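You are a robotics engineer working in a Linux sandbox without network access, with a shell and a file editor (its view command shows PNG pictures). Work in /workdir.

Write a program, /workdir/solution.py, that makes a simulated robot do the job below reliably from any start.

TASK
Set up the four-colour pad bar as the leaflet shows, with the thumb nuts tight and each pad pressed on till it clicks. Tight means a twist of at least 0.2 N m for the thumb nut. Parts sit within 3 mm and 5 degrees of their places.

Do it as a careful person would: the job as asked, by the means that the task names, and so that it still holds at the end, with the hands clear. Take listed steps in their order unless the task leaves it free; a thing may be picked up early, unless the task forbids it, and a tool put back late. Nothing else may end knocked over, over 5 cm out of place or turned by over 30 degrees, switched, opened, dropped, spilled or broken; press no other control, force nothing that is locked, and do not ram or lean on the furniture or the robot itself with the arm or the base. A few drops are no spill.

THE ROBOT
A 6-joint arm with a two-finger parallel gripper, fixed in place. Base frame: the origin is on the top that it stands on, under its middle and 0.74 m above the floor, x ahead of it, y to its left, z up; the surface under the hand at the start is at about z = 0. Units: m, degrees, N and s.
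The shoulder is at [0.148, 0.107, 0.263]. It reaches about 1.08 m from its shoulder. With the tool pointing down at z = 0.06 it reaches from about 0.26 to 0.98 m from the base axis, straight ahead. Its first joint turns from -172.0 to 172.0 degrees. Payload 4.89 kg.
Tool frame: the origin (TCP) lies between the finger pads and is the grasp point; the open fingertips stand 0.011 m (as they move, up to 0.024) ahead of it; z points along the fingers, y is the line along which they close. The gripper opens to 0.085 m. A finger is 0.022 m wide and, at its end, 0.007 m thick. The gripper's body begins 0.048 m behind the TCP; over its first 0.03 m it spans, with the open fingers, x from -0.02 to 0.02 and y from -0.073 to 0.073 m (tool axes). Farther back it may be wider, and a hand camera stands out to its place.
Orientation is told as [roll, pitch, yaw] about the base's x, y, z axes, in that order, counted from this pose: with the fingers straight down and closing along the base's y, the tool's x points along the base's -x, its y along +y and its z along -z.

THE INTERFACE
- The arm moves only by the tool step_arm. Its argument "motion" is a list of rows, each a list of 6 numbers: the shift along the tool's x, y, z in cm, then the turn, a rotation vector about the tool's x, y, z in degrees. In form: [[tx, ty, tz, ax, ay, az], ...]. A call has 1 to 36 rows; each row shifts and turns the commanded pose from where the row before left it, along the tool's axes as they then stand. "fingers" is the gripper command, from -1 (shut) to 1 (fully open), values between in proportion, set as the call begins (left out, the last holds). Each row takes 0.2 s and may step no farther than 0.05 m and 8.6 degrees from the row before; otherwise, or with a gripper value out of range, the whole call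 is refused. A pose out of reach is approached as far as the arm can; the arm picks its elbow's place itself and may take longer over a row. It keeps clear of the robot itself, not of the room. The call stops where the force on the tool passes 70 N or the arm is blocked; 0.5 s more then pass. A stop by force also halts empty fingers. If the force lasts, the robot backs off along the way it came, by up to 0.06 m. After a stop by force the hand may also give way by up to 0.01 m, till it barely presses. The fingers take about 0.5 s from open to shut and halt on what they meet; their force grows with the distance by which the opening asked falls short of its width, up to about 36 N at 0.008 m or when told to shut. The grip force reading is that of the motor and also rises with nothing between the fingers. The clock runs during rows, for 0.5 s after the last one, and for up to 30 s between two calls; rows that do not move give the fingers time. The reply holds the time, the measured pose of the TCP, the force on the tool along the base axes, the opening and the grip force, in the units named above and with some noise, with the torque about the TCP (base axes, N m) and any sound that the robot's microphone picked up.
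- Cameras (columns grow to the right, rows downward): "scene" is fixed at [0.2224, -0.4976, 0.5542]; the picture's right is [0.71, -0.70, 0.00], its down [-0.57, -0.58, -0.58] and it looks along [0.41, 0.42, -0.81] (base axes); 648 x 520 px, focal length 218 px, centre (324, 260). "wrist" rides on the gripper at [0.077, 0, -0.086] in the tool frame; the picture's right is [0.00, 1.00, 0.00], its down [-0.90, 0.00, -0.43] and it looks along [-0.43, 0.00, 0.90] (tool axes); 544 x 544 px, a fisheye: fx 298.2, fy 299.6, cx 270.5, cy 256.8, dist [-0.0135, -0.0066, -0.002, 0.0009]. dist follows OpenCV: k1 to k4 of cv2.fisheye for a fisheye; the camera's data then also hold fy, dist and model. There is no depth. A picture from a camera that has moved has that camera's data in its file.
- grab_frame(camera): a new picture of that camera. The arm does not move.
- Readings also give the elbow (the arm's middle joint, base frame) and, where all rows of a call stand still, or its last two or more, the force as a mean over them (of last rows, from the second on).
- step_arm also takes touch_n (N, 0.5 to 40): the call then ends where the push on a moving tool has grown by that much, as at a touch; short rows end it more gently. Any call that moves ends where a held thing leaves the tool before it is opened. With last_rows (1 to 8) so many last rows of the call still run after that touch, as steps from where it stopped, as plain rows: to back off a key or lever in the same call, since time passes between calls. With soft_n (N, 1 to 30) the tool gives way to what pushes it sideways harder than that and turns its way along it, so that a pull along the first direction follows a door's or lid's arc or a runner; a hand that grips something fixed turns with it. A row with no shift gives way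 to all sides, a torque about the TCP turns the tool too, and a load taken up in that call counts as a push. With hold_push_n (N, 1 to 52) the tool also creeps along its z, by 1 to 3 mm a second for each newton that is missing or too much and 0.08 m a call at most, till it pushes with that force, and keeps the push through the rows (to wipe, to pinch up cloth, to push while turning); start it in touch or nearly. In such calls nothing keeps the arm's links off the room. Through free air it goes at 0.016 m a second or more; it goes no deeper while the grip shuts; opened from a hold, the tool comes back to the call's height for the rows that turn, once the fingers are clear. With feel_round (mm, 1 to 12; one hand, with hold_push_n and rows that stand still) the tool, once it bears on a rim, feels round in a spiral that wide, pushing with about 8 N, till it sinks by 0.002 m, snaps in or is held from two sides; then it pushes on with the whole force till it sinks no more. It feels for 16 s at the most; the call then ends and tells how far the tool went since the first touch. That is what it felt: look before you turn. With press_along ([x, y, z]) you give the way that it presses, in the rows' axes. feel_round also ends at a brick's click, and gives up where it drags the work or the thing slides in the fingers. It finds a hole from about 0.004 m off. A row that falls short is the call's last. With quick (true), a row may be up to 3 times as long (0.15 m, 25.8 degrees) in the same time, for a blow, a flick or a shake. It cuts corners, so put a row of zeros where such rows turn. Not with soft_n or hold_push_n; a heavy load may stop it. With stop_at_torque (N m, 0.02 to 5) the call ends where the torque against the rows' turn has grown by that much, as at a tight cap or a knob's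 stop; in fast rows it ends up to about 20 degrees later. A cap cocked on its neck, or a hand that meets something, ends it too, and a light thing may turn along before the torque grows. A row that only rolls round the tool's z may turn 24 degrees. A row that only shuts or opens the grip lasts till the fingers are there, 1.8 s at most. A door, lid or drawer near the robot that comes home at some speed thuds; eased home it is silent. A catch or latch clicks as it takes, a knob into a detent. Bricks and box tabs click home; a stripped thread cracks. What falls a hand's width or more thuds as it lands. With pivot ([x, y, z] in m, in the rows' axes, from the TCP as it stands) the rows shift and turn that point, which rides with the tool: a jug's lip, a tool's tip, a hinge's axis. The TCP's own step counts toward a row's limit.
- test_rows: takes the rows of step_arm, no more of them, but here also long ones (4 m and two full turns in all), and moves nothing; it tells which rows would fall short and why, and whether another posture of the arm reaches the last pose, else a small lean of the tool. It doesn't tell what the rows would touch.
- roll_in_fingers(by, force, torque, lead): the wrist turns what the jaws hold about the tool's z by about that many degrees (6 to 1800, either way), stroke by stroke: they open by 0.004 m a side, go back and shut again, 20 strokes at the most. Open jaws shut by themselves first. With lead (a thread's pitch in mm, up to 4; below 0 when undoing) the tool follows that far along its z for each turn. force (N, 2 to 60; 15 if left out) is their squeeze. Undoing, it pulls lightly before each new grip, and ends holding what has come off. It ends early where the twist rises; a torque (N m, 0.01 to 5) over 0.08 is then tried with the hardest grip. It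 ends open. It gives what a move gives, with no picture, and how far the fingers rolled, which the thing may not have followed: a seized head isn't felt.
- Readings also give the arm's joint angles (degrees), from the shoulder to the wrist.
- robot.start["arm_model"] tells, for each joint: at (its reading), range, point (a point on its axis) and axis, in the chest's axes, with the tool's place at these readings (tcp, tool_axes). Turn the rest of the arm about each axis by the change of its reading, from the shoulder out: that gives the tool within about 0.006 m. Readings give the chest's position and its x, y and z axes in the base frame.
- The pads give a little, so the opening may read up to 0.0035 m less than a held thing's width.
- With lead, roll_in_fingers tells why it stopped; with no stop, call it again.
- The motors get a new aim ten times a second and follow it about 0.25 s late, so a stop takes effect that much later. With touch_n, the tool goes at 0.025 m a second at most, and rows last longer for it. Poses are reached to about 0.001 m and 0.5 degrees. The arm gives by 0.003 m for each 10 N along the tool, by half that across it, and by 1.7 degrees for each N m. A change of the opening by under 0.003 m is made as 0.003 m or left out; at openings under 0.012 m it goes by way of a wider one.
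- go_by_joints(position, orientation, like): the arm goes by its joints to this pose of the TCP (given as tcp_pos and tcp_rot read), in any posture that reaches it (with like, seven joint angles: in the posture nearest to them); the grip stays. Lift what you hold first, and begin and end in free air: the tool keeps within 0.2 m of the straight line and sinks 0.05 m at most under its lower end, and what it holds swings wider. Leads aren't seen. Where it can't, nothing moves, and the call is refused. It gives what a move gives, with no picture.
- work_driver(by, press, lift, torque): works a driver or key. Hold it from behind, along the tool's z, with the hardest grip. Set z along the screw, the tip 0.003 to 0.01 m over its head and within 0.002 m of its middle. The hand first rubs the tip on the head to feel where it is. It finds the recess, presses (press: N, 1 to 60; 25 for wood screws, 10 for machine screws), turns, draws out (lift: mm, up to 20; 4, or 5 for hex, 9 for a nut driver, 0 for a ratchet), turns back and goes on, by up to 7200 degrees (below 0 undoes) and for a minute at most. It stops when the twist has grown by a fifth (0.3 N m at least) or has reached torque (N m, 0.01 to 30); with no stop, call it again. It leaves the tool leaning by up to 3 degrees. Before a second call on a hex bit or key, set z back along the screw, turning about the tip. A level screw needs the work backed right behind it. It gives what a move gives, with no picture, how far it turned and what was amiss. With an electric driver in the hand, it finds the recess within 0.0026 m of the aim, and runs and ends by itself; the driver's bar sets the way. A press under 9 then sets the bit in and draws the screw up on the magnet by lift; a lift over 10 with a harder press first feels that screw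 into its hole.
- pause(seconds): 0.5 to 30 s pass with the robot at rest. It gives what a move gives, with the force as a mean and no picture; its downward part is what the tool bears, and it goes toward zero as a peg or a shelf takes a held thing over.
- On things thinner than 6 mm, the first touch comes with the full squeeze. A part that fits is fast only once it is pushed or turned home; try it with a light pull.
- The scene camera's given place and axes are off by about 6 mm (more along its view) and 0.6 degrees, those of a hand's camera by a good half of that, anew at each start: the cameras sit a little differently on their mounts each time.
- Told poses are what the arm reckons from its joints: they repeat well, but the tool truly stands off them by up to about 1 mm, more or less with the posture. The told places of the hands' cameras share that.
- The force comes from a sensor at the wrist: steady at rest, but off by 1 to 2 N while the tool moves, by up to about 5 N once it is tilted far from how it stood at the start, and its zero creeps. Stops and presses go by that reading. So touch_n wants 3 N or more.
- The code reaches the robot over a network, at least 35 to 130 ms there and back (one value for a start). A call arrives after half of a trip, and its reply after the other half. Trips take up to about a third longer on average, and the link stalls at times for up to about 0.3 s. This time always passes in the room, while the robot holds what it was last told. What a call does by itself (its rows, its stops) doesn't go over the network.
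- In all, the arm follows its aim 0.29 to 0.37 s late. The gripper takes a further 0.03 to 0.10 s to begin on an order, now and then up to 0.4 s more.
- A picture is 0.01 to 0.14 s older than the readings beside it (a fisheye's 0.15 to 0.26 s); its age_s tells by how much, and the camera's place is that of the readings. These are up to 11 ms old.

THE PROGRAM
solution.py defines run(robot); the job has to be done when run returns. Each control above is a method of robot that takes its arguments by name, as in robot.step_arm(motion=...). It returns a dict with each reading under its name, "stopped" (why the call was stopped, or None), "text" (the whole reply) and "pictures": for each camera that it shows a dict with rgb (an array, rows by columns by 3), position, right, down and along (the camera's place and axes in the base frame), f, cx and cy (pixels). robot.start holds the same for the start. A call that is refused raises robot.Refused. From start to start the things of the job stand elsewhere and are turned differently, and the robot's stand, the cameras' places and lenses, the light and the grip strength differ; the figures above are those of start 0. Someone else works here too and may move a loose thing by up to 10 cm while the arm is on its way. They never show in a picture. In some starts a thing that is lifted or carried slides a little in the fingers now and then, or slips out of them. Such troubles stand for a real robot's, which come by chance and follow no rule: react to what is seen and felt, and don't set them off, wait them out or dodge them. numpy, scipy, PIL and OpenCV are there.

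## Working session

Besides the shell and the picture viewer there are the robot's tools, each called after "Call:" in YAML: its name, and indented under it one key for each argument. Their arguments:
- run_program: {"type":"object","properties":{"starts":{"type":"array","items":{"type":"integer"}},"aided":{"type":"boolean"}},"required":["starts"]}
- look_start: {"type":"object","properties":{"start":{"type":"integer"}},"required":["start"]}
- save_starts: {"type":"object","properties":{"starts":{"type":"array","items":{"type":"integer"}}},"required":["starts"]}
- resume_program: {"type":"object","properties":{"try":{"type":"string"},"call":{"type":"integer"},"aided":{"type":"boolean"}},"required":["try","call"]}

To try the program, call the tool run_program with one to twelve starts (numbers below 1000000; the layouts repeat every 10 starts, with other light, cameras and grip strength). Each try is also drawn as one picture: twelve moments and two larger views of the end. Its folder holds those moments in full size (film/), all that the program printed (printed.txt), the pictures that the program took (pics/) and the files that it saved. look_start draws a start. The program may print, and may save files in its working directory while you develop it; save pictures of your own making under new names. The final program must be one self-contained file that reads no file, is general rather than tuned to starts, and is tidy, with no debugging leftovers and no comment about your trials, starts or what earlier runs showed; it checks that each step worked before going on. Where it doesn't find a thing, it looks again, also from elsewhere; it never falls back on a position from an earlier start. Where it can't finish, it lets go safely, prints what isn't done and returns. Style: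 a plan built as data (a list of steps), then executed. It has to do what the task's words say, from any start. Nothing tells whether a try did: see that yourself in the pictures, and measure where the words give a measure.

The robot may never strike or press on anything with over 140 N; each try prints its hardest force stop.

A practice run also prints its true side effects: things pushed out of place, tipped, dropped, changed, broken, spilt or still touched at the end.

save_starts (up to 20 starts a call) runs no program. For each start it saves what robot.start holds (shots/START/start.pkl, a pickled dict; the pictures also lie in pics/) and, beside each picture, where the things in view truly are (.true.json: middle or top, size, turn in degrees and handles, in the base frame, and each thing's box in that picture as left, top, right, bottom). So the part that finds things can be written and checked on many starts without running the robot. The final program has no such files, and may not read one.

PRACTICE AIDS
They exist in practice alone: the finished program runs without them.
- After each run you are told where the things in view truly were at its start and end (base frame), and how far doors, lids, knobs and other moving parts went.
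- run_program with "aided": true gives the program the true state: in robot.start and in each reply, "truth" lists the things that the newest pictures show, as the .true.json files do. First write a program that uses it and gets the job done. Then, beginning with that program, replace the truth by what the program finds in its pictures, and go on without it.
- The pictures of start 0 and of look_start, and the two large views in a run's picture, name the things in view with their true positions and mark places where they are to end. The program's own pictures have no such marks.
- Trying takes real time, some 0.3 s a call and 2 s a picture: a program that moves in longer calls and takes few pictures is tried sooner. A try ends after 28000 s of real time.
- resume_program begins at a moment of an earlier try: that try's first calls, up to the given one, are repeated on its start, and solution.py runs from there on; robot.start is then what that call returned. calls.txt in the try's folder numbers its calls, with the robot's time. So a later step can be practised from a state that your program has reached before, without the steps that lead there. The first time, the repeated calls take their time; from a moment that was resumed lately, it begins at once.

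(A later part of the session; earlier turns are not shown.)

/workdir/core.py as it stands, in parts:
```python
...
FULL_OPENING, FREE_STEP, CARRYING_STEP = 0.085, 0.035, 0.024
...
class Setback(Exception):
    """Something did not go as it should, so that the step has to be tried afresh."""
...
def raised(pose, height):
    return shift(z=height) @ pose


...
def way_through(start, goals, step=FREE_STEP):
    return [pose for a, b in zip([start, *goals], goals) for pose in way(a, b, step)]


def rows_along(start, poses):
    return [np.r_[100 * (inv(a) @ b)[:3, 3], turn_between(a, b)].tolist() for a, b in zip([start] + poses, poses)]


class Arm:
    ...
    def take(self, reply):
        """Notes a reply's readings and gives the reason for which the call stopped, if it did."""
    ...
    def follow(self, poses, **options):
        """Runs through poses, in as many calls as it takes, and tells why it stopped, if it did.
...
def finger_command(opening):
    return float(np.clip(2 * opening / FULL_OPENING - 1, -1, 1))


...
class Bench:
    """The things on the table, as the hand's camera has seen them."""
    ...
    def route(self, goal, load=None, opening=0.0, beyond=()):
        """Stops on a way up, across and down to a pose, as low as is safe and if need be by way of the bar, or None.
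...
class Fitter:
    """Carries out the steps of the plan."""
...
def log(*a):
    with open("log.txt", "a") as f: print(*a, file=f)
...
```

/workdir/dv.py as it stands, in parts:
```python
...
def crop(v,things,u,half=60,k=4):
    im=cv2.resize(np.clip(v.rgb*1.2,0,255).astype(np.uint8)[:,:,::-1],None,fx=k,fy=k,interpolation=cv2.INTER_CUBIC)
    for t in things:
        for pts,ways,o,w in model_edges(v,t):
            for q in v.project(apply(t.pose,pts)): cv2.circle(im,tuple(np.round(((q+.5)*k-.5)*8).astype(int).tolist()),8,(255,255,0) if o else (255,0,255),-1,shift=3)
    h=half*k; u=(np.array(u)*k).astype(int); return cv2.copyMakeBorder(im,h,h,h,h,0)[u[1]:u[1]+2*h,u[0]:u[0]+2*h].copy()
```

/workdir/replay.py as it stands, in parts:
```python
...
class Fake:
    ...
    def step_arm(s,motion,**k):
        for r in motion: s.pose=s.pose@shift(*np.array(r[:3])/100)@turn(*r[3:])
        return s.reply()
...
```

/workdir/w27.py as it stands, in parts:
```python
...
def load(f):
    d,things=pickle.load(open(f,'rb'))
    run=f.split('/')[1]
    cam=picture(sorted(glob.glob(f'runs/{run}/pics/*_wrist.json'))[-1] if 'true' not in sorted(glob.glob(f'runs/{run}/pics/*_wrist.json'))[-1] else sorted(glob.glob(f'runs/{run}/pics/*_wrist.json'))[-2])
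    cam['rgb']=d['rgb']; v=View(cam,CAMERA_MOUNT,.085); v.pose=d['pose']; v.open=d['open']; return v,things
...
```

```bash
cd /workdir && sed -n 68,128p src/f_arm.py; cat drops.py | head -40; grep -h "left the tool" runs/03[137]*/log.txt | grep "^    t" | cut -c1-110
```

```text
            return placed(start @ turn(*rotation * share), position)
        along = (1 - share) * start[:3, 2] + share * goal[:3, 2]
        return unspun(position, along / norm(along))[0] @ turn(z=(1 - share) * spins[0] + share * spins[1])

    shares = np.linspace(0, 1, 2 if apart(start[:3, 3], goal[:3, 3]) < 0.03 and direct else 25)
    poses = [pose_at(share) for share in shares]
    efforts = [max(norm(a[:3, 3] - b[:3, 3]) / step, norm(turn_between(a, b)) / swing) + 1e-9
               for a, b in zip(poses, poses[1:])]
    count = int(np.ceil(sum(efforts)))
    paces = np.cumsum([0.5] + [1.0] * (count - 1) + [0.5] if count > 1 else [1.0])
    return [pose_at(share) for share in np.interp(paces * sum(efforts) / paces[-1], np.cumsum([0] + efforts), shares)]


def way_through(start, goals, step=FREE_STEP):
    return [pose for a, b in zip([start, *goals], goals) for pose in way(a, b, step)]


def rows_along(start, poses):
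    return [np.r_[100 * (inv(a) @ b)[:3, 3], turn_between(a, b)].tolist() for a, b in zip([start] + poses, poses)]


class Arm:
    """The robot's controls in terms of poses."""

    def __init__(self, robot):
        self.robot, self.heard = robot, ""
        self.take(robot.start)
        self.pose, self.landings = self.reading, 0

    def take(self, reply):
        """Notes a reply's readings and gives the reason for which the call stopped, if it did."""
        self.reply, self.gap = reply, reply["finger_gap"]
        self.reading = shift(*reply["tcp_pos"])
        self.reading[:3, :3] = Rotation.from_euler("xyz", reply["tcp_rot"], degrees=True).as_matrix()
        self.reading = self.reading @ turn(y=180)
        self.force = np.array(reply.get("mean force", reply["wrist_force"]))
        self.heard += " ".join(line for line in reply["text"].splitlines() if line.startswith("heard"))
        return reply.get("stopped")

    def follow(self, poses, **options):
        """Runs through poses, in as many calls as it takes, and tells why it stopped, if it did.

        The arm lands a little beside its aim each time, so the aim is reckoned from the readings of several moves.
        """
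        rows, stop = rows_along(self.pose, poses) + [STILL] * 2, None
        for first in range(0, len(rows), 36):
            stop = self.take(self.robot.step_arm(motion=rows[first:first + 36], **options))
            trace(self, options)
            if stop:
                break
        aim = poses[-1]
        if stop or "hold_push_n" in options:
            aim, self.landings = raised(aim, self.reading[2, 3] - aim[2, 3]), 0
        off, swing = (inv(aim) @ self.reading)[:3, 3], turn_between(aim, self.reading)
        note("agree", off * 1000, swing) if norm(off) > 0.0015 or norm(swing) > 0.8 else None
        self.landings = 0 if norm(off) > 0.0015 or norm(swing) > 0.8 else min(self.landings + 1, 4)
        self.pose = aim @ shift(*off / (self.landings + 1)) @ turn(*swing / (self.landings + 1))
        return stop

    def go(self, *goals, step=FREE_STEP, **options):
        """Moves freely through some poses."""
from replay import *
import pickle,os
core.log=lambda *a:None
def mkview(d,run):
    v=View.__new__(View); j=json.load(open(f'runs/{run}/pics/000_wrist.json')) if os.path.exists(f'runs/{run}/pics/000_wrist.json') else json.load(open(sorted(f for f in glob.glob(f'runs/{run}/pics/*_wrist.json') if 'true' not in f)[0]))
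    v.rgb=d['rgb'].astype(np.float32); v.pose=d['pose']; v.tool=d['tool']; v.open=d['open']; v.focal=np.array([j['f'],j['fy']]); v.centre=np.array([j['cx'],j['cy']]); v.dist=j['dist']; v.sort_colours()
    return v
def load(f):
    d=pickle.load(open(f,'rb')); d['views']=[mkview(x,f.split('/')[1]) for x in d['views']]; return d
if __name__=='__main__':
    from montage import mont
    import sys
    ims=[]
    for f in sorted(glob.glob(f'runs/{sys.argv[1]}/drop_*.pkl')):
        d=load(f); kind=d['name'].split()[-1]
        ts={tuple(t['centre']):t for T in d['truths'] if T for t in (T if isinstance(T,list) else T['things']) if kind in t['name'].split()[-2:] and (kind!='pad' or 'silicone pad'==t['name'])}
        t=min(ts.values(),key=lambda t:apart(t['centre'],d['where']),default=None)
        print(f[-6:-4],d['name'],d['where'][:2],len(d['views']),t and (t['centre'],t['tilt'],t['foot_top_z']))
        im=d['views'][1].rgb.astype(np.uint8)[:,:,::-1].copy(); cv2.putText(im,f[-6:-4]+d['name'],(5,25),0,.9,(255,255,255),2); ims.append(cv2.resize(im,(400,400),interpolation=cv2.INTER_AREA))
    cv2.imwrite('v/a.png',mont(ims,4))
    t194 [0.3984, -0.2515, 0.1147] F [ 0.2  0.3 -0.4] T [-0.06, 0.02, 0.01] gap 0.03 0.1 {} stopped in row 5: 
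    t335 [0.7397, -0.5675, 0.0914] F [ 0.3  0.  -1.2] T [-0.04, 0.02, -0.05] gap 0.0301 0.0 {} stopped in row 
    t895 [0.5113, -0.4695, 0.113] F [0.6 0.9 0.3] T [-0.14, 0.03, -0.02] gap 0.0139 0.0 {} stopped in row 13: 
    t212 [0.3822, -0.1911, 0.0911] F [-0.3 -1.6 -1.2] T [0.22, 0.02, -0.06] gap 0.03 0.1 {} stopped in row 13:
    t603 [0.2547, -0.4185, 0.1094] F [ 0.2 -0.2  1. ] T [0.03, 0.03, -0.01] gap 0.014 0.0 {} heard: thud stopp
    t928 [0.1969, -0.2718, 0.1176] F [-0.3  0.1  0.1] T [0.0, -0.02, -0.02] gap 0.0137 0.1 {} stopped in row 5
    t2272 [0.4098, -0.8208, 0.1365] F [ 1.7 -0.9  0.4] T [0.13, 0.28, -0.01] gap 0.0319 0.0 {} stopped in row 
    t191 [0.0695, 0.2525, 0.0465] F [ 0.46 -0.3  -0.66] T [-0.04, 0.05, -0.03] gap 0.0304 0.1 {} stopped in ro
    t726 [0.4956, -0.0032, 0.1222] F [ 0.1  0.1 -0.4] T [-0.02, 0.03, 0.0] gap 0.0139 0.1 {} heard: thud stopp
    t334 [0.8343, -0.2247, 0.1361] F [ 0.4 -0.2 -0.1] T [0.04, 0.06, 0.01] gap 0.03 0.1 {} stopped in row 7: t
```

```bash
cd /workdir && export OMP_NUM_THREADS=1 OPENBLAS_NUM_THREADS=1 && cp src/z_run.py x3.py && cat >> x3.py <<'E'


_travel, _run, _carry = Bench.travel, run, Fitter.carry_out
DROPS, RNG, NOW = {}, [None], [None]
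def carry_out(self, step):
    NOW[0] = (step.shape.name, step.colour)
    return _carry(self, step)
Fitter.carry_out = carry_out
def travel(self, goal, load=None, opening=0.0):
    arm = self.arm
    if load and DROPS.get(NOW[0], 0) < 2 and RNG[0].random() < 0.62:
        stops = self.route(goal, load, opening)
        if stops:
            DROPS[NOW[0]] = DROPS.get(NOW[0], 0) + 1
            poses = way_through(arm.pose, stops, CARRYING_STEP)
            k = int(RNG[0].integers(1, max(min(len(poses) - 1, 18), 2)))
            gap = arm.gap
            arm.take(arm.robot.step_arm(motion=rows_along(arm.pose, poses[:k]))); arm.pose = poses[k - 1]
            arm.follow(poses[k:k + 2] or [arm.pose], fingers=finger_command(gap + 0.008))
            arm.follow([raised(arm.pose, 0.01)], fingers=finger_command(max(gap - 0.012, 0.013)))
            log("  . DROPPED", load.shape.name, arm.pose[:3, 3] * 1000, k, len(poses), arm.gap)
            raise Setback("dropped on purpose")
    return _travel(self, goal, load, opening)
Bench.travel = travel
def run(robot):
    RNG[0] = np.random.default_rng(int(robot.start["pictures"]["wrist"]["rgb"].sum()) + SEED)
    _run(robot)
SEED = 0
E
./build.sh x3.py && python w9.py "[26,40]" && python -c "import solution"
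```

```text
26 ok 8 [] 8
40 ok 5 [] 7
```

Call:
run_program:
  starts: [50,51,52,53,54,55,56,57,58,59]
  aided: true

```text
start 50: the program ran to its end; ended at 846 s after 428 calls; force stops 0; side effects: none; picture: runs/038_start50/film.png
truly, at the start (base frame, m): spacer block middle [0.359, -0.168, 0.004], turned -139.0 degrees; pad holder middle [0.586, -0.753, 0.009], turned -54.0 degrees; spacer block middle [0.19, -0.323, 0.01], turned -162.0 degrees; pad holder middle [0.698, -0.443, 0.009], turned -148.0 degrees; spacer block middle [0.212, -0.19, 0.006], turned -68.0 degrees; pad holder middle [0.725, -0.794, 0.009], turned 158.0 degrees; spacer block middle [0.292, -0.256, 0.008], turned 138.0 degrees; pad holder middle [0.698, -0.642, 0.009], turned 94.0 degrees; thumb nut middle [0.363, -0.535, 0.007], turned -11.0 degrees; silicone pad middle [0.473, -0.325, 0.02], turned 4.0 degrees; thumb nut middle [0.522, -0.385, 0.007], turned 141.0 degrees; silicone pad middle [0.311, -0.625, 0.022], turned -145.0 degrees; thumb nut middle [0.418, -0.607, 0.007], turned 137.0 degrees; silicone pad middle [0.248, -0.543, 0.026], turned -43.0 degrees; thumb nut middle [0.436, -0.551, 0.007], turned 36.0 degrees; silicone pad middle [0.571, -0.578, 0.024], turned 42.0 degrees
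truly, at the end (base frame, m): spacer block middle [0.342, -0.333, 0.028], turned -45.0 degrees; pad holder middle [0.586, -0.753, 0.009], turned -54.0 degrees; spacer block middle [0.26, -0.427, 0.021], turned -54.0 degrees; pad holder middle [0.698, -0.443, 0.009], turned -148.0 degrees; spacer block middle [0.212, -0.19, 0.006], turned -68.0 degrees; pad holder middle [0.725, -0.794, 0.009], turned 158.0 degrees; spacer block middle [0.292, -0.256, 0.008], turned 138.0 degrees; pad holder middle [0.698, -0.642, 0.009], turned 94.0 degrees; thumb nut middle [0.363, -0.535, 0.007], turned -11.0 degrees; silicone pad middle [0.473, -0.325, 0.02], turned 4.0 degrees; thumb nut middle [0.522, -0.385, 0.007], turned 141.0 degrees; silicone pad middle [0.311, -0.625, 0.022], turned -145.0 degrees; thumb nut middle [0.418, -0.607, 0.007], turned 137.0 degrees; silicone pad middle [0.248, -0.543, 0.026], turned -43.0 degrees; thumb nut middle [0.436, -0.551, 0.007], turned 36.0 degrees; silicone pad middle [0.571, -0.578, 0.024], turned 42.0 degrees
Stopped, because the red spacer does not lie as it was thought to. Not done: the spacer of the red station, the spacer of the blue station, the spacer of the yellow station, the holder of the green station, the holder of the red station, the holder of the blue station, the holder of the yellow station, the nut of the green station, the nut of the red station, the nut of the blue station, the nut of the yellow station, the pad of the green station, the pad of the red station, the pad of the blue station, the pad of the yellow station.

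start 51: the program ran to its end; ended at 3166 s after 1363 calls; force stops 0; side effects: none; picture: runs/038_start51/film.png
truly, at the start (base frame, m): spacer block middle [0.364, -0.13, 0.004], turned 71.0 degrees; pad holder middle [0.897, -0.19, 0.009], turned 60.0 degrees; spacer block middle [0.421, -0.283, 0.01], turned -50.0 degrees; pad holder middle [1.028, -0.227, 0.009], turned 0.0 degrees; spacer block middle [0.229, -0.023, 0.006], turned -25.0 degrees; pad holder middle [0.618, -0.192, 0.009], turned 87.0 degrees; spacer block middle [0.229, -0.25, 0.008], turned -4.0 degrees; pad holder middle [0.94, -0.019, 0.009], turned 144.0 degrees; thumb nut middle [0.55, -0.296, 0.007], turned -87.0 degrees; silicone pad middle [0.736, -0.296, 0.02], turned -75.0 degrees; thumb nut middle [0.748, -0.198, 0.007], turned 59.0 degrees; silicone pad middle [0.807, -0.051, 0.022], turned -104.0 degrees; thumb nut middle [0.64, -0.349, 0.007], turned -86.0 degrees; silicone pad middle [0.617, -0.274, 0.026], turned -44.0 degrees; thumb nut middle [0.63, -0.02, 0.007], turned 16.0 degrees; silicone pad middle [0.418, 0.003, 0.024], turned -151.0 degrees
truly, at the end (base frame, m): spacer block middle [0.477, -0.095, 0.028], turned 0.0 degrees; pad holder middle [0.641, -0.094, 0.045], turned 0.0 degrees; spacer block middle [0.559, -0.094, 0.034], turned 0.0 degrees; pad holder middle [0.724, -0.094, 0.049], turned -1.0 degrees; spacer block middle [0.641, -0.095, 0.03], turned -180.0 degrees; pad holder middle [0.559, -0.095, 0.053], turned 0.0 degrees; spacer block middle [0.723, -0.094, 0.032], turned 0.0 degrees; pad holder middle [0.477, -0.094, 0.041], turned 0.0 degrees; thumb nut middle [0.559, -0.127, 0.06], turned -171.0 degrees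; silicone pad middle [0.437, -0.241, 0.028], turned -118.0 degrees; thumb nut middle [0.477, -0.127, 0.048], turned -48.0 degrees; silicone pad middle [0.851, -0.048, 0.02], turned -86.0 degrees; thumb nut middle [0.641, -0.127, 0.052], turned -156.0 degrees; silicone pad middle [0.5, -0.314, 0.026], turned -42.0 degrees; thumb nut middle [0.684, -0.079, 0.036], turned 118.0 degrees; silicone pad middle [0.418, 0.003, 0.024], turned -151.0 degrees
Stopped, because no nut was found. Not done: the nut of the yellow station, the pad of the green station, the pad of the red station, the pad of the blue station, the pad of the yellow station.

start 52: the program ran to its end; ended at 3453 s after 1571 calls; force stops 0; side effects: none; picture: runs/038_start52/film.png
truly, at the start (base frame, m): spacer block middle [0.284, -0.164, 0.004], turned -82.0 degrees; pad holder middle [0.76, -0.19, 0.009], turned 179.0 degrees; spacer block middle [0.462, -0.255, 0.01], turned -52.0 degrees; pad holder middle [0.861, -0.008, 0.009], turned -179.0 degrees; spacer block middle [0.272, -0.028, 0.006], turned 3.0 degrees; pad holder middle [0.654, -0.169, 0.009], turned 39.0 degrees; spacer block middle [0.331, -0.28, 0.008], turned 21.0 degrees; pad holder middle [0.996, -0.113, 0.009], turned -82.0 degrees; thumb nut middle [0.398, 0.111, 0.007], turned -20.0 degrees; silicone pad middle [0.841, -0.133, 0.02], turned 132.0 degrees; thumb nut middle [0.319, 0.069, 0.007], turned -92.0 degrees; silicone pad middle [0.459, -0.157, 0.022], turned 166.0 degrees; thumb nut middle [0.393, 0.031, 0.007], turned -155.0 degrees; silicone pad middle [0.354, -0.034, 0.026], turned 157.0 degrees; thumb nut middle [0.972, -0.281, 0.007], turned 105.0 degrees; silicone pad middle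 [0.619, -0.286, 0.024], turned 44.0 degrees
truly, at the end (base frame, m): spacer block middle [0.477, -0.044, 0.028], turned 0.0 degrees; pad holder middle [0.477, -0.044, 0.041], turned 0.0 degrees; spacer block middle [0.56, -0.044, 0.034], turned 180.0 degrees; pad holder middle [0.641, -0.044, 0.045], turned 0.0 degrees; spacer block middle [0.641, -0.044, 0.03], turned 0.0 degrees; pad holder middle [0.559, -0.044, 0.053], turned 0.0 degrees; spacer block middle [0.723, -0.045, 0.032], turned 2.0 degrees; pad holder middle [0.728, -0.043, 0.065], turned 13.0 degrees; thumb nut middle [0.398, 0.111, 0.007], turned -20.0 degrees; silicone pad middle [0.837, -0.139, 0.02], turned -159.0 degrees; thumb nut middle [0.322, 0.072, 0.007], turned -105.0 degrees; silicone pad middle [0.459, -0.157, 0.022], turned 166.0 degrees; thumb nut middle [0.393, 0.031, 0.007], turned -155.0 degrees; silicone pad middle [0.354, -0.034, 0.026], turned 157.0 degrees; thumb nut middle [0.972, -0.281, 0.007], turned 105.0 degrees; silicone pad middle [0.619, -0.286, 0.024], turned 44.0 degrees
Stopped, because no holder was found. Not done: the holder of the yellow station, the nut of the green station, the nut of the red station, the nut of the blue station, the nut of the yellow station, the pad of the green station, the pad of the red station, the pad of the blue station, the pad of the yellow station.

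start 53: the program ran to its end; ended at 2005 s after 1338 calls; force stops 0; side effects: none; picture: runs/038_start53/film.png
truly, at the start (base frame, m): spacer block middle [0.259, -0.196, 0.004], turned 14.0 degrees; pad holder middle [0.455, -0.703, 0.009], turned -151.0 degrees; spacer block middle [-0.04, -0.258, 0.01], turned -50.0 degrees; pad holder middle [0.631, -0.781, 0.009], turned 119.0 degrees; spacer block middle [0.136, -0.421, 0.006], turned -79.0 degrees; pad holder middle [0.593, -0.61, 0.009], turned 21.0 degrees; spacer block middle [0.132, -0.566, 0.008], turned -151.0 degrees; pad holder middle [0.367, -0.597, 0.009], turned 6.0 degrees; thumb nut middle [0.196, -0.271, 0.007], turned -72.0 degrees; silicone pad middle [0.206, -0.511, 0.02], turned -76.0 degrees; thumb nut middle [0.276, -0.666, 0.007], turned -6.0 degrees; silicone pad middle [0.383, -0.739, 0.022], turned 150.0 degrees; thumb nut middle [0.307, -0.709, 0.007], turned -4.0 degrees; silicone pad middle [0.387, -0.339, 0.026], turned -167.0 degrees; thumb nut middle [0.006, -0.388, 0.007], turned 117.0 degrees; silicone pad middle [0.408, -0.824, 0.024], turned 26.0 degrees
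truly, at the end (base frame, m): spacer block middle [0.271, -0.334, 0.028], turned -45.0 degrees; pad holder middle [0.271, -0.333, 0.041], turned -45.0 degrees; spacer block middle [0.329, -0.392, 0.034], turned -45.0 degrees; pad holder middle [0.299, -0.54, 0.009], turned -170.0 degrees; spacer block middle [0.386, -0.449, 0.03], turned -45.0 degrees; pad holder middle [0.328, -0.392, 0.053], turned -45.0 degrees; spacer block middle [0.445, -0.508, 0.032], turned -46.0 degrees; pad holder middle [0.41, -0.484, 0.039], turned -47.0 degrees; thumb nut middle [0.196, -0.271, 0.007], turned -72.0 degrees; silicone pad middle [0.201, -0.512, 0.02], turned -142.0 degrees; thumb nut middle [0.276, -0.666, 0.007], turned -6.0 degrees; silicone pad middle [0.383, -0.739, 0.022], turned 150.0 degrees; thumb nut middle [0.307, -0.709, 0.007], turned -4.0 degrees; silicone pad middle [0.387, -0.339, 0.026], turned -167.0 degrees; thumb nut middle [0.006, -0.388, 0.007], turned 117.0 degrees; silicone pad middle [0.408, -0.824, 0.024], turned 26.0 degrees
Stopped, because the holder does not go on. Not done: the holder of the blue station, the holder of the yellow station, the nut of the green station, the nut of the red station, the nut of the blue station, the nut of the yellow station, the pad of the green station, the pad of the red station, the pad of the blue station, the pad of the yellow station.

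start 54: the program ran to its end; ended at 2288 s after 1352 calls; force stops 0; side effects: none; picture: runs/038_start54/film.png
truly, at the start (base frame, m): spacer block middle [0.555, 0.021, 0.004], turned -33.0 degrees; pad holder middle [0.673, -0.341, 0.009], turned 100.0 degrees; spacer block middle [0.22, -0.303, 0.01], turned 44.0 degrees; pad holder middle [0.844, -0.334, 0.009], turned 74.0 degrees; spacer block middle [0.384, -0.107, 0.006], turned 3.0 degrees; pad holder middle [1.061, -0.197, 0.009], turned -32.0 degrees; spacer block middle [0.474, -0.253, 0.008], turned -159.0 degrees; pad holder middle [0.833, -0.023, 0.009], turned 112.0 degrees; thumb nut middle [0.388, -0.212, 0.007], turned 156.0 degrees; silicone pad middle [0.836, -0.225, 0.02], turned -153.0 degrees; thumb nut middle [0.453, 0.049, 0.007], turned -34.0 degrees; silicone pad middle [0.945, -0.287, 0.022], turned -157.0 degrees; thumb nut middle [0.564, -0.268, 0.007], turned -79.0 degrees; silicone pad middle [0.269, -0.129, 0.026], turned 1.0 degrees; thumb nut middle [0.431, -0.001, 0.007], turned -81.0 degrees; silicone pad middle [0.627, -0.211, 0.024], turned -92.0 degrees
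truly, at the end (base frame, m): spacer block middle [0.477, -0.094, 0.028], turned 0.0 degrees; pad holder middle [0.477, -0.094, 0.041], turned 0.0 degrees; spacer block middle [0.559, -0.094, 0.034], turned 0.0 degrees; pad holder middle [0.559, -0.094, 0.053], turned 0.0 degrees; spacer block middle [0.641, -0.095, 0.03], turned -180.0 degrees; pad holder middle [0.721, -0.233, 0.009], turned -130.0 degrees; spacer block middle [0.724, -0.094, 0.032], turned 0.0 degrees; pad holder middle [0.682, -0.081, 0.039], turned 0.0 degrees; thumb nut middle [0.388, -0.212, 0.007], turned 156.0 degrees; silicone pad middle [0.836, -0.225, 0.02], turned -153.0 degrees; thumb nut middle [0.453, 0.049, 0.007], turned -34.0 degrees; silicone pad middle [0.945, -0.287, 0.022], turned -157.0 degrees; thumb nut middle [0.564, -0.268, 0.007], turned -79.0 degrees; silicone pad middle [0.269, -0.129, 0.026], turned 1.0 degrees; thumb nut middle [0.431, -0.001, 0.007], turned -81.0 degrees; silicone pad middle [0.627, -0.211, 0.024], turned -92.0 degrees
Stopped, because the holder does not go on. Not done: the holder of the blue station, the holder of the yellow station, the nut of the green station, the nut of the red station, the nut of the blue station, the nut of the yellow station, the pad of the green station, the pad of the red station, the pad of the blue station, the pad of the yellow station.

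start 55: the program ran to its end; ended at 5448 s after 2470 calls; force stops 0; side effects: none; picture: runs/038_start55/film.png
truly, at the start (base frame, m): spacer block middle [0.089, 0.347, 0.004], turned 114.0 degrees; pad holder middle [0.222, 0.652, 0.009], turned -95.0 degrees; spacer block middle [0.329, 0.453, 0.01], turned -146.0 degrees; pad holder middle [0.164, 0.945, 0.009], turned 143.0 degrees; spacer block middle [0.072, 0.251, 0.006], turned 58.0 degrees; pad holder middle [0.041, 0.841, 0.009], turned -127.0 degrees; spacer block middle [0.239, 0.28, 0.008], turned -9.0 degrees; pad holder middle [0.286, 0.875, 0.009], turned 106.0 degrees; thumb nut middle [0.009, 0.478, 0.007], turned 120.0 degrees; silicone pad middle [0.201, 0.556, 0.02], turned -81.0 degrees; thumb nut middle [0.016, 0.644, 0.007], turned 144.0 degrees; silicone pad middle [0.182, 0.763, 0.022], turned -98.0 degrees; thumb nut middle [0.243, 0.719, 0.007], turned 133.0 degrees; silicone pad middle [0.201, 0.422, 0.026], turned 14.0 degrees; thumb nut middle [0.296, 0.557, 0.007], turned -44.0 degrees; silicone pad middle [0.336, 0.726, 0.024], turned 173.0 degrees
truly, at the end (base frame, m): spacer block middle [0.094, 0.478, 0.028], turned 90.0 degrees; pad holder middle [0.095, 0.641, 0.045], turned 90.0 degrees; spacer block middle [0.094, 0.559, 0.034], turned 90.0 degrees; pad holder middle [0.094, 0.723, 0.049], turned 90.0 degrees; spacer block middle [0.094, 0.641, 0.03], turned 90.0 degrees; pad holder middle [0.094, 0.477, 0.041], turned 89.0 degrees; spacer block middle [0.094, 0.723, 0.032], turned 90.0 degrees; pad holder middle [0.094, 0.559, 0.053], turned 90.0 degrees; thumb nut middle [0.127, 0.641, 0.052], turned 78.0 degrees; silicone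 pad middle [0.071, 0.478, 0.07], turned -139.0 degrees; thumb nut middle [0.127, 0.559, 0.06], turned 131.0 degrees; silicone pad middle [0.071, 0.559, 0.076], turned -94.0 degrees; thumb nut middle [0.127, 0.723, 0.056], turned 87.0 degrees; silicone pad middle [0.091, 0.599, 0.061], turned -167.0 degrees; thumb nut middle [0.127, 0.477, 0.048], turned -170.0 degrees; silicone pad middle [0.336, 0.726, 0.024], turned 173.0 degrees
Stopped, because no blue pad was found. Not done: the pad of the blue station, the pad of the yellow station.

start 56: the program ran to its end; ended at 3566 s after 1569 calls; force stops 1, the hardest at 71 N; side effects: pb nut1 on the floor; picture: runs/038_start56/film.png
truly, at the start (base frame, m): spacer block middle [0.267, -0.266, 0.004], turned -156.0 degrees; pad holder middle [0.642, -0.302, 0.009], turned -1.0 degrees; spacer block middle [0.449, -0.232, 0.01], turned -121.0 degrees; pad holder middle [0.991, -0.212, 0.009], turned -93.0 degrees; spacer block middle [0.355, 0.091, 0.006], turned 19.0 degrees; pad holder middle [0.844, -0.229, 0.009], turned -89.0 degrees; spacer block middle [0.309, -0.138, 0.008], turned -25.0 degrees; pad holder middle [0.935, -0.001, 0.009], turned -77.0 degrees; thumb nut middle [0.546, -0.176, 0.007], turned -125.0 degrees; silicone pad middle [0.563, -0.262, 0.02], turned 18.0 degrees; thumb nut middle [0.483, -0.326, 0.007], turned -27.0 degrees; silicone pad middle [0.735, -0.326, 0.022], turned 79.0 degrees; thumb nut middle [0.364, -0.25, 0.007], turned 173.0 degrees; silicone pad middle [0.398, -0.326, 0.026], turned -4.0 degrees; thumb nut middle [0.661, -0.208, 0.007], turned 174.0 degrees; silicone pad middle [0.746, -0.194, 0.024], turned -82.0 degrees
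truly, at the end (base frame, m): spacer block middle [0.477, -0.095, 0.028], turned 0.0 degrees; pad holder middle [0.641, -0.095, 0.045], turned 0.0 degrees; spacer block middle [0.559, -0.095, 0.034], turned 0.0 degrees; pad holder middle [0.723, -0.095, 0.049], turned 0.0 degrees; spacer block middle [0.64, -0.094, 0.03], turned 0.0 degrees; pad holder middle [0.477, -0.094, 0.041], turned 0.0 degrees; spacer block middle [0.723, -0.095, 0.032], turned 0.0 degrees; pad holder middle [0.559, -0.095, 0.053], turned 0.0 degrees; thumb nut middle [0.641, -0.127, 0.052], turned 131.0 degrees; silicone pad middle [0.558, -0.243, 0.02], turned 96.0 degrees; silicone pad middle [0.735, -0.326, 0.022], turned 79.0 degrees; thumb nut middle [0.559, -0.127, 0.06], turned 118.0 degrees; silicone pad middle [0.398, -0.326, 0.026], turned -4.0 degrees; thumb nut middle [0.477, -0.127, 0.048], turned 86.0 degrees; silicone pad middle [0.746, -0.194, 0.024], turned -82.0 degrees; leaflet middle [0.734, 0.238, 0.133], turned 4.0 degrees
Stopped, because no nut was found. Not done: the nut of the yellow station, the pad of the green station, the pad of the red station, the pad of the blue station, the pad of the yellow station.

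start 57: the program ran to its end; ended at 1221 s after 658 calls; force stops 0; side effects: none; picture: runs/038_start57/film.png
truly, at the start (base frame, m): spacer block middle [0.358, 0.051, 0.004], turned 40.0 degrees; pad holder middle [0.893, -0.282, 0.009], turned -6.0 degrees; spacer block middle [0.391, -0.282, 0.01], turned -140.0 degrees; pad holder middle [1.004, -0.273, 0.009], turned -154.0 degrees; spacer block middle [0.267, -0.038, 0.006], turned -176.0 degrees; pad holder middle [0.793, -0.234, 0.009], turned -79.0 degrees; spacer block middle [0.251, -0.306, 0.008], turned 99.0 degrees; pad holder middle [0.937, -0.037, 0.009], turned 58.0 degrees; thumb nut middle [0.661, -0.195, 0.007], turned -1.0 degrees; silicone pad middle [0.57, 0.002, 0.02], turned 34.0 degrees; thumb nut middle [0.401, -0.074, 0.007], turned 66.0 degrees; silicone pad middle [0.516, -0.276, 0.022], turned 22.0 degrees; thumb nut middle [0.353, -0.177, 0.007], turned 137.0 degrees; silicone pad middle [0.47, -0.187, 0.026], turned 29.0 degrees; thumb nut middle [0.676, -0.243, 0.007], turned -27.0 degrees; silicone pad middle [0.809, -0.013, 0.024], turned -69.0 degrees
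truly, at the end (base frame, m): spacer block middle [0.477, -0.094, 0.028], turned 0.0 degrees; pad holder middle [0.477, -0.094, 0.041], turned 0.0 degrees; spacer block middle [0.559, -0.094, 0.034], turned 0.0 degrees; pad holder middle [1.004, -0.273, 0.009], turned -154.0 degrees; spacer block middle [0.641, -0.094, 0.03], turned 0.0 degrees; pad holder middle [0.709, -0.215, 0.009], turned -64.0 degrees; spacer block middle [0.723, -0.094, 0.032], turned 0.0 degrees; pad holder middle [0.83, -0.226, 0.007], turned -147.0 degrees; thumb nut middle [0.661, -0.194, 0.007], turned 2.0 degrees; silicone pad middle [0.57, 0.002, 0.02], turned 34.0 degrees; thumb nut middle [0.401, -0.074, 0.007], turned 66.0 degrees; silicone pad middle [0.516, -0.276, 0.022], turned 22.0 degrees; thumb nut middle [0.353, -0.177, 0.007], turned 137.0 degrees; silicone pad middle [0.476, -0.326, 0.026], turned 0.0 degrees; thumb nut middle [0.688, -0.263, 0.007], turned -41.0 degrees; silicone pad middle [0.809, -0.013, 0.024], turned -69.0 degrees
Stopped, because the fingertips did not come to rest on the holder. Not done: the holder of the red station, the holder of the blue station, the holder of the yellow station, the nut of the green station, the nut of the red station, the nut of the blue station, the nut of the yellow station, the pad of the green station, the pad of the red station, the pad of the blue station, the pad of the yellow station.

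start 58: the program ran to its end; ended at 1510 s after 829 calls; force stops 0; side effects: none; picture: runs/038_start58/film.png
truly, at the start (base frame, m): spacer block middle [0.608, -0.651, 0.004], turned -47.0 degrees; pad holder middle [0.253, -0.133, 0.009], turned 124.0 degrees; spacer block middle [0.642, -0.429, 0.01], turned 59.0 degrees; pad holder middle [0.489, -0.288, 0.009], turned -133.0 degrees; spacer block middle [0.477, -0.502, 0.006], turned -146.0 degrees; pad holder middle [0.132, -0.433, 0.009], turned -149.0 degrees; spacer block middle [0.666, -0.743, 0.008], turned -38.0 degrees; pad holder middle [0.391, -0.202, 0.009], turned -28.0 degrees; thumb nut middle [0.252, -0.517, 0.007], turned -136.0 degrees; silicone pad middle [0.327, -0.314, 0.02], turned 142.0 degrees; thumb nut middle [0.465, -0.35, 0.007], turned -84.0 degrees; silicone pad middle [0.292, -0.617, 0.022], turned 154.0 degrees; thumb nut middle [0.169, -0.313, 0.007], turned -50.0 degrees; silicone pad middle [0.526, -0.427, 0.026], turned -170.0 degrees; thumb nut middle [0.35, -0.701, 0.007], turned -61.0 degrees; silicone pad middle [0.424, -0.392, 0.024], turned -132.0 degrees
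truly, at the end (base frame, m): spacer block middle [0.437, -0.586, 0.028], turned 135.0 degrees; pad holder middle [0.32, -0.47, 0.045], turned 135.0 degrees; spacer block middle [0.379, -0.528, 0.034], turned 135.0 degrees; pad holder middle [0.379, -0.528, 0.053], turned 135.0 degrees; spacer block middle [0.321, -0.47, 0.03], turned 135.0 degrees; pad holder middle [0.437, -0.585, 0.041], turned 135.0 degrees; spacer block middle [0.262, -0.412, 0.032], turned 135.0 degrees; pad holder middle [0.382, -0.406, 0.007], turned 43.0 degrees; thumb nut middle [0.252, -0.517, 0.007], turned -136.0 degrees; silicone pad middle [0.143, -0.403, 0.02], turned 104.0 degrees; thumb nut middle [0.466, -0.35, 0.007], turned -89.0 degrees; silicone pad middle [0.292, -0.617, 0.022], turned 154.0 degrees; thumb nut middle [0.169, -0.313, 0.007], turned -50.0 degrees; silicone pad middle [0.526, -0.427, 0.026], turned -170.0 degrees; thumb nut middle [0.35, -0.701, 0.007], turned -61.0 degrees; silicone pad middle [0.649, -0.519, 0.024], turned -44.0 degrees
Stopped, because the fingertips did not come to rest on the holder. Not done: the holder of the yellow station, the nut of the green station, the nut of the red station, the nut of the blue station, the nut of the yellow station, the pad of the green station, the pad of the red station, the pad of the blue station, the pad of the yellow station.

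start 59: the program ran to its end; ended at 4749 s after 1996 calls; force stops 0; side effects: pb nut3 on the floor; picture: runs/038_start59/film.png
truly, at the start (base frame, m): spacer block middle [0.323, -0.118, 0.004], turned -14.0 degrees; pad holder middle [0.801, -0.672, 0.009], turned 28.0 degrees; spacer block middle [0.225, -0.365, 0.01], turned -58.0 degrees; pad holder middle [0.658, -0.689, 0.009], turned 124.0 degrees; spacer block middle [0.408, -0.038, 0.006], turned 92.0 degrees; pad holder middle [0.761, -0.517, 0.009], turned -170.0 degrees; spacer block middle [0.181, -0.262, 0.008], turned 139.0 degrees; pad holder middle [0.613, -0.578, 0.009], turned 115.0 degrees; thumb nut middle [0.524, -0.608, 0.007], turned 141.0 degrees; silicone pad middle [0.556, -0.678, 0.02], turned -59.0 degrees; thumb nut middle [0.362, -0.327, 0.007], turned -59.0 degrees; silicone pad middle [0.642, -0.372, 0.022], turned 107.0 degrees; thumb nut middle [0.41, -0.576, 0.007], turned -156.0 degrees; silicone pad middle [0.353, -0.423, 0.026], turned 150.0 degrees; thumb nut middle [0.328, -0.554, 0.007], turned -139.0 degrees; silicone pad middle [0.467, -0.523, 0.024], turned -102.0 degrees
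truly, at the end (base frame, m): spacer block middle [0.412, -0.263, 0.028], turned -45.0 degrees; pad holder middle [0.586, -0.437, 0.049], turned -45.0 degrees; spacer block middle [0.47, -0.321, 0.034], turned -45.0 degrees; pad holder middle [0.47, -0.321, 0.053], turned -45.0 degrees; spacer block middle [0.528, -0.379, 0.03], turned -45.0 degrees; pad holder middle [0.528, -0.379, 0.045], turned -45.0 degrees; spacer block middle [0.586, -0.437, 0.032], turned -45.0 degrees; pad holder middle [0.412, -0.263, 0.041], turned -45.0 degrees; thumb nut middle [0.389, -0.286, 0.048], turned 42.0 degrees; silicone pad middle [0.556, -0.678, 0.02], turned -59.0 degrees; thumb nut middle [0.447, -0.344, 0.06], turned 98.0 degrees; silicone pad middle [0.642, -0.372, 0.022], turned 107.0 degrees; thumb nut middle [0.505, -0.402, 0.052], turned 88.0 degrees; silicone pad middle [0.353, -0.422, 0.026], turned 149.0 degrees; silicone pad middle [0.467, -0.523, 0.024], turned -102.0 degrees; leaflet middle [0.799, -0.144, 0.133], turned -39.0 degrees
Stopped, because no nut was found. Not done: the nut of the yellow station, the pad of the green station, the pad of the red station, the pad of the blue station, the pad of the yellow station.
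```

```bash
cd /workdir; grep -c DROPPED runs/038_*/log.txt; cat runs/038_*/log.txt | grep DROPPED | awk '{print ($3=="holder"||$3=="nut")?$3:$4}' | sort | uniq -c; for s in 50 51 52 53 54; do echo "=== $s"; tac runs/038_start$s/log.txt | awk '{print} /\. ==/{exit}' | tac | grep "SETBACK\|RELOCATE\|DRAG\|any way up\|gone\|==\|DROPPED" | cut -c1-130 | head -24; done
```

```text
runs/038_start50/log.txt:2
runs/038_start51/log.txt:16
runs/038_start52/log.txt:12
runs/038_start53/log.txt:7
runs/038_start54/log.txt:10
runs/038_start55/log.txt:18
runs/038_start56/log.txt:12
runs/038_start57/log.txt:8
runs/038_start58/log.txt:13
runs/038_start59/log.txt:12
     41 holder
     17 nut
      6 pad
     46 spacer
=== 50
  . == red spacer red 201.7
  . DROPPED red spacer [ 265.33 -348.05  128.86] 10 23 0.0301
  . SETBACK dropped on purpose
  . any way up red spacer [ 225.42 -364.72    9.95] 0.191 1.986
  . DROPPED red spacer [ 288.38 -374.33  128.43] 8 18 0.0301
  . SETBACK dropped on purpose
  . any way up red spacer [ 256.03 -374.29   21.06] 89.907 1.96
  . RELOCATE red spacer [ 0.26 -0.37  0.02] lean 89.907 to 45.0 tilt 179.907 4.612
  . SETBACK the red spacer does not lie as it was thought to
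  . any way up red spacer [ 212.45 -395.29   20.85] 89.952 1.995
  . RELOCATE red spacer [ 0.21 -0.4   0.02] lean 89.952 to 45.0 tilt 179.952 4.61
  . SETBACK the red spacer does not lie as it was thought to
  . any way up red spacer [ 194.81 -389.61   20.76] 90.001 1.893
  . RELOCATE red spacer [ 0.19 -0.39  0.02] lean 90.001 to 45.0 tilt 179.999 4.652
  . SETBACK the red spacer does not lie as it was thought to
  . any way up red spacer [ 240.12 -433.83   20.98] 90.143 1.974
  . RELOCATE red spacer [ 0.24 -0.43  0.02] lean 90.143 to 45.0 tilt 179.857 4.597
  . SETBACK the red spacer does not lie as it was thought to
  . any way up red spacer [ 261.29 -439.61   20.6 ] 89.736 1.874
  . RELOCATE red spacer [ 0.26 -0.44  0.02] lean 89.736 to 45.0 tilt 179.736 4.591
  . SETBACK the red spacer does not lie as it was thought to
  . any way up red spacer [ 259.37 -427.62   20.89] 89.979 1.951
  . RELOCATE red spacer [ 0.26 -0.43  0.02] lean 89.979 to 45.0 tilt 179.979 4.723
  . SETBACK the red spacer does not lie as it was thought to
=== 51
  . == nut yellow 2096.3
  . DROPPED nut [699.82 -99.98 127.11] 7 11 0.0132
  . SETBACK dropped on purpose
  . any way up nut [684.16 -79.5   35.66] 88.956 1.354
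  . RELOCATE red pad [ 0.81 -0.05  0.02] lean 0.0 to 0.0 tilt 180.0 0.493
  . DROPPED red pad [806.89 -50.83 129.88] 3 26 0.0312
  . SETBACK dropped on purpose
  . RELOCATE blue pad [ 0.62 -0.27  0.03] lean 0.0 to 0.0 tilt 180.0 0.317
  . RELOCATE green pad [ 0.74 -0.3   0.02] lean 97.0 to 14.0 tilt 159.0 2.503
  . SETBACK there is no way to grip the nut
  . any way up nut [684.02 -79.17  35.78] 89.593 1.435
  . SETBACK there is no way to grip the nut
  . any way up nut [684.18 -79.37  35.35] 88.537 1.406
  . SETBACK there is no way to grip the nut
  . any way up nut [684.1  -79.2   35.94] 89.915 1.342
  . any way up nut [783.47 124.91  13.26] 115.246 0.0
  . any way up nut [333.31 335.64  61.27] 112.338 0.168
  . any way up nut [684.23 -79.28  35.84] 89.1 1.378
  . SETBACK there is no way to grip the nut
  . any way up nut [684.22 -79.49  35.55] 88.496 1.332
  . any way up nut [815.64 161.94  24.31] 36.629 0.55
  . any way up nut [320.62 383.35  11.34] 80.58 0.278
  . any way up nut [684.12 -79.27  35.65] 89.064 1.362
  . SETBACK there is no way to grip the nut
=== 52
  . == holder yellow 1309.2
  . RELOCATE holder [ 1.   -0.11  0.  ] lean 0.0 to 0.0 tilt 160.0 1.692
  . DROPPED holder [730.42 -60.77 124.57] 17 21 0.0304
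  . SETBACK dropped on purpose
  . any way up holder [ 787.2  -112.33   10.04] 14.208 1.869
  . RELOCATE holder [ 0.79 -0.11  0.01] lean 14.208 to 0.0 tilt 164.193 2.527
  . SETBACK stopped in row 16: the held thing left the tool; the commanded pose is now the measured one
  . any way up holder [ 895.6  -403.25   32.9 ] 83.999 0.464
  . any way up holder [ 829.39 -375.3    47.83] 90.107 0.449
  . any way up holder [ 206.23 -384.41   27.79] 45.308 0.473
  . any way up holder [ 465.74 -401.07   26.1 ] 53.28 0.477
  . any way up holder [ 520.19 -389.73   45.8 ] 59.069 0.493
  . any way up holder [ 211.69 -400.09   21.82] 91.503 0.566
  . any way up holder [ 405.36 -404.13   15.61] 29.427 0.471
  . any way up holder [ 537.87 -400.54   18.55] 49.962 0.474
  . any way up holder [ 252.65 -393.08   40.63] 81.464 0.442
  . SETBACK no holder was found
  . any way up holder [ 441.38 -412.55   37.43] 45.161 0.439
  . any way up holder [ 490.26 -381.85   27.35] 45.187 0.453
  . any way up holder [ 204.35 -408.53   48.27] 62.912 0.493
  . any way up holder [ 399.  -397.9   44.4] 56.731 0.522
  . any way up holder [ 547.54 -403.65   34.28] 85.561 0.409
  . any way up holder [ 255.02 -402.23   49.29] 65.561 0.475
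  . SETBACK no holder was found
=== 53
  . == holder blue 723.0
  . RELOCATE holder [ 0.35 -0.56  0.01] lean 11.455 to 0.0 tilt 168.545 0.391
  . DROPPED holder [ 339.95 -577.61  100.8 ] 5 8 0.03
  . SETBACK dropped on purpose
  . any way up holder [ 354.49 -563.54    4.86] 1.101 1.993
  . DROPPED holder [ 386.63 -449.68  120.17] 12 14 0.03
  . SETBACK dropped on purpose
  . any way up holder [ 205.61 -755.76   16.98] 33.272 0.378
  . any way up holder [  91.54 -655.05   36.06] 77.678 0.316
  . any way up holder [ 158.59 -695.27   39.27] 65.184 0.488
  . any way up holder [  21.14 -141.53   35.  ] 44.72 -0.147
  . any way up holder [  42.23 -157.46   55.91] 17.559 0.274
  . any way up holder [  55.07 -137.86   47.1 ] 72.342 0.132
  . any way up holder [ -57.88 -558.34   32.9 ] 80.167 0.575
  . any way up holder [ -51.68 -535.58   36.12] 62.083 0.482
  . any way up holder [ 156.73 -708.39   19.48] 31.303 0.402
  . DRAG holder [ 0.63 -0.78  0.  ] [-0.06  0.1   0.  ] tilt 155.0
  . SETBACK the holder does not go on
  . SETBACK the holder does not go on
  . SETBACK the holder does not go on
  . SETBACK the holder does not go on
  . SETBACK the holder does not go on
  . SETBACK the holder does not go on
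=== 54
  . == holder blue 1050.1
  . DROPPED holder [641.2  -94.12 120.31] 15 17 0.03
  . SETBACK dropped on purpose
  . any way up holder [ 755.99 -449.39   46.13] 61.146 0.447
  . any way up holder [ 726.54 -434.56   44.01] 67.412 0.447
  . any way up holder [678.31 -73.45  31.46] 18.222 1.114
  . any way up holder [ 471.1  -450.1    50.11] 77.012 0.472
  . any way up holder [ 196.32 -445.49   32.19] 62.113 0.418
  . any way up holder [ 276.21 -434.09    9.72] 4.312 0.492
  . any way up holder [ 410.53 -453.44   42.37] 50.571 0.477
  . any way up holder [ 466.97 -452.85   45.89] 81.786 0.526
  . any way up holder [ 315.57 -455.     34.91] 49.568 0.486
  . DRAG holder [ 1.06 -0.2   0.  ] [-0.16  0.09  0.  ] tilt 145.0
  . SETBACK the holder does not go on
  . DROPPED holder [ 718.33 -230.58  129.57] 17 23 0.03
  . SETBACK dropped on purpose
  . any way up holder [ 710.75 -215.73    4.74] 1.164 1.965
  . SETBACK the holder does not go on
  . SETBACK the holder does not go on
  . SETBACK the holder does not go on
  . SETBACK the holder does not go on
  . SETBACK the holder does not go on
```

```bash
cd /workdir && for s in 55 56 57 58 59; do echo "=== $s"; tac runs/038_start$s/log.txt | awk '{print} /\. ==/{exit}' | tac | grep "SETBACK\|RELOCATE\|DRAG\|any way up\|gone\|==\|DROPPED" | cut -c1-130 | head -20; done; grep -n "stopped\|71" runs/038_start56/log.txt | grep -i "force" | cut -c1-260
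```

```text
=== 55
  . == blue pad blue 3261.1
  . DROPPED blue pad [ 70.71 641.56 142.99] 17 22 0.0312
  . SETBACK dropped on purpose
  . any way up blue pad [ 90.2  598.75  59.04] 161.852 1.097
  . any way up blue pad [-221.22  127.76   27.18] 172.828 0.782
  . any way up blue pad [-204.    123.57   26.33] 159.176 0.915
  . any way up blue pad [ 90.28 600.15  60.87] 133.777 1.201
  . any way up blue pad [-199.94  117.84   22.64] 162.153 0.766
  . any way up blue pad [-210.32  119.36   23.88] 150.62 0.851
  . any way up blue pad [-204.13  120.75   25.31] 157.111 0.85
  . any way up blue pad [ 90.68 599.62  61.75] 124.531 1.159
  . any way up blue pad [-202.59   56.13   26.34] 130.254 0.815
  . SETBACK no blue pad was found
  . any way up blue pad [ 90.38 599.93  61.32] 132.765 1.151
  . any way up blue pad [-199.38  113.9    17.31] 159.717 0.775
  . any way up blue pad [-207.27  117.76   26.07] 154.342 0.794
  . any way up blue pad [-203.27  112.43    9.56] 137.456 0.705
  . any way up blue pad [ 90.52 599.82  61.2 ] 136.709 1.153
  . SETBACK no blue pad was found
  . any way up blue pad [ 90.37 600.2   60.86] 133.974 1.195
=== 56
  . == nut yellow 1952.0
  . any way up nut [1069.9   187.92    9.1 ] 10.02 0.861
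  . any way up nut [1072.11  189.51   -3.95] 125.457 0.801
  . any way up nut [1056.08  261.38   12.37] 43.335 0.572
  . SETBACK no nut was found
  . any way up nut [1063.5   189.1    13.54] 107.08 0.746
  . any way up nut [1069.06  209.54   -2.92] 125.997 0.553
  . any way up nut [934.48 270.62  10.02] 88.005 0.557
  . SETBACK no nut was found
  . any way up nut [1063.18  190.92   13.56] 107.264 0.907
  . any way up nut [1068.13  216.13   -2.95] 125.861 0.699
  . any way up nut [1062.44  272.5    59.83] 91.893 0.521
  . SETBACK no nut was found
  . any way up nut [1065.29  188.36   15.44] 116.703 0.613
  . any way up nut [1068.45  210.43   -2.49] 125.213 0.76
  . any way up nut [1062.88  273.21   59.7 ] 89.999 0.713
  . SETBACK no nut was found
  . any way up nut [1069.77  187.63   12.05] 108.573 0.687
  . any way up nut [1087.74  283.34   11.65] 87.07 0.6
  . any way up nut [1051.5   255.8    48.28] 97.445 0.311
=== 57
  . == holder red 819.9
  . DROPPED holder [688.57 -74.12 127.83] 14 22 0.03
  . SETBACK dropped on purpose
  . any way up holder [735.41 -67.15  44.39] 0.225 1.52
  . RELOCATE holder [ 0.74 -0.07  0.04] lean 0.225 to 0.0 tilt 179.783 0.777
  . SETBACK stopped in row 18: the held thing left the tool; the commanded pose is now the measured one
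  . any way up holder [ 829.71 -226.19    9.95] 6.941 1.998
  . RELOCATE holder [ 0.72 -0.2   0.01] lean 8.509 to 0.0 tilt 179.437 -0.047
  . SETBACK stopped in row 5: the held thing left the tool; the commanded pose is now the measured one
  . any way up holder [ 712.46 -203.84   11.87] 8.898 1.989
  . RELOCATE holder [ 0.71 -0.2   0.01] lean 8.898 to 0.0 tilt 178.96 -0.024
  . DROPPED holder [ 652.16 -186.9   128.39] 13 24 0.03
  . SETBACK dropped on purpose
  . any way up holder [ 676.45 -212.92   12.49] 22.664 1.996
  . DRAG holder [ 0.68 -0.21  0.01] [0.03 0.   0.  ] tilt 165.0
  . DRAG holder [ 0.71 -0.21  0.01] [0.01 0.   0.  ] tilt 165.0
  . DRAG holder [ 0.71 -0.21  0.01] [0.01 0.   0.  ] tilt 165.0
  . SETBACK the fingertips did not come to rest on the holder
  . DRAG holder [ 0.71 -0.21  0.01] [0.01 0.   0.  ] tilt 165.0
  . SETBACK the fingertips did not come to rest on the holder
=== 58
  . == holder yellow 1363.6
  . RELOCATE green pad [ 0.31 -0.33  0.02] lean 97.0 to 14.0 tilt 159.0 3.102
  . SETBACK the green pad does not lie as it was thought to
  . DRAG holder [ 0.38 -0.41  0.01] [-0.11  0.11  0.  ] tilt 165.0
  . SETBACK the fingertips did not come to rest on the holder
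  . RELOCATE green pad [ 0.3  -0.34  0.02] lean 97.0 to 45.0 tilt 173.0 5.079
  . DROPPED green pad [ 156.21 -388.26  121.3 ] 9 20 0.0386
  . SETBACK dropped on purpose
  . RELOCATE yellow pad [ 0.42 -0.39  0.02] lean 0.0 to 0.0 tilt 180.0 1.758
  . DRAG holder [ 0.38 -0.41  0.01] [0.03 0.01 0.  ] tilt 165.0
  . SETBACK the fingertips did not come to rest on the holder
  . DRAG holder [ 0.38 -0.4   0.01] [0.03 0.01 0.  ] tilt 165.0
  . SETBACK the fingertips did not come to rest on the holder
  . DRAG holder [ 0.38 -0.4   0.01] [0.03 0.01 0.  ] tilt 165.0
  . SETBACK the fingertips did not come to rest on the holder
  . DRAG holder [ 0.38 -0.4   0.01] [0.03 0.01 0.  ] tilt 165.0
  . SETBACK the fingertips did not come to rest on the holder
  . DRAG holder [ 0.38 -0.4   0.01] [0.03 0.01 0.  ] tilt 165.0
  . SETBACK the fingertips did not come to rest on the holder
=== 59
  . == nut yellow 2442.2
  . any way up nut [1045.6  -453.89    7.9 ] 116.201 0.627
  . any way up nut [1073.73 -417.19   11.6 ] 87.15 0.772
  . any way up nut [ 886.73 -285.03   14.83] 84.131 0.466
  . any way up nut [1054.31 -453.33   -0.5 ] 130.347 0.697
  . any way up nut [1077.61 -418.79   12.5 ] 145.066 0.715
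  . SETBACK no nut was found
  . any way up nut [1022.86 -462.3    38.61] 113.24 0.648
  . any way up nut [1080.89 -417.14   10.91] 56.553 0.684
  . any way up nut [ 942.26 -232.76   11.66] 105.532 0.252
  . any way up nut [1041.69 -464.48    1.57] 119.067 0.658
  . any way up nut [1059.32 -440.25    3.85] 120.893 0.663
  . SETBACK no nut was found
  . any way up nut [1079.18 -417.73   11.98] 132.059 0.654
  . any way up nut [1026.7  -472.28   15.62] 114.324 0.972
  . any way up nut [1055.28 -426.95   37.16] 59.423 0.238
  . any way up nut [1049.34 -460.62   -1.02] 131.069 0.676
  . any way up nut [1030.88 -478.65    1.6 ] 119.059 0.894
  . SETBACK no nut was found
  . any way up nut [1026.61 -470.     19.07] 113.621 0.8
157:    t1366 [0.909, 0.1813, 0.2707] F [-0.7 -2.1  5.7] T [0.16, 0.06, 0.06] gap 0.0856 0.0 {'fingers': 1.0} stopped in row 36: the force on the tool passed its limit at 71 N (the readings are from after the stop); the commanded pose is now the measured one
159:  . SETBACK stopped in row 36: the force on the tool passed its limit at 71 N (the readings are from after the stop); the commanded pose is now the measured one
```

```bash
cd /workdir && for s in 51 52 53 54 55; do ls runs/038_start$s/k*_end.jpg; done; python - <<'E'
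from PIL import Image
import glob,pickle
im=Image.new('RGB',(1500,1000))
for k,s in enumerate((51,52,53,54,55,58)):
    d,_=pickle.load(open(glob.glob(f'runs/038_start{s}/k*_end.pkl')[0],'rb'))
    im.paste(Image.fromarray(d['rgb']).crop((112,80,432,400)).resize((500,500),Image.LANCZOS),(500*(k%3),500*(k//3)))
im.save('v/a.png')
E
```

```text
runs/038_start51/k608_end.jpg
runs/038_start52/k647_end.jpg
runs/038_start53/k665_end.jpg
runs/038_start54/k711_end.jpg
runs/038_start55/k1028_end.jpg
```

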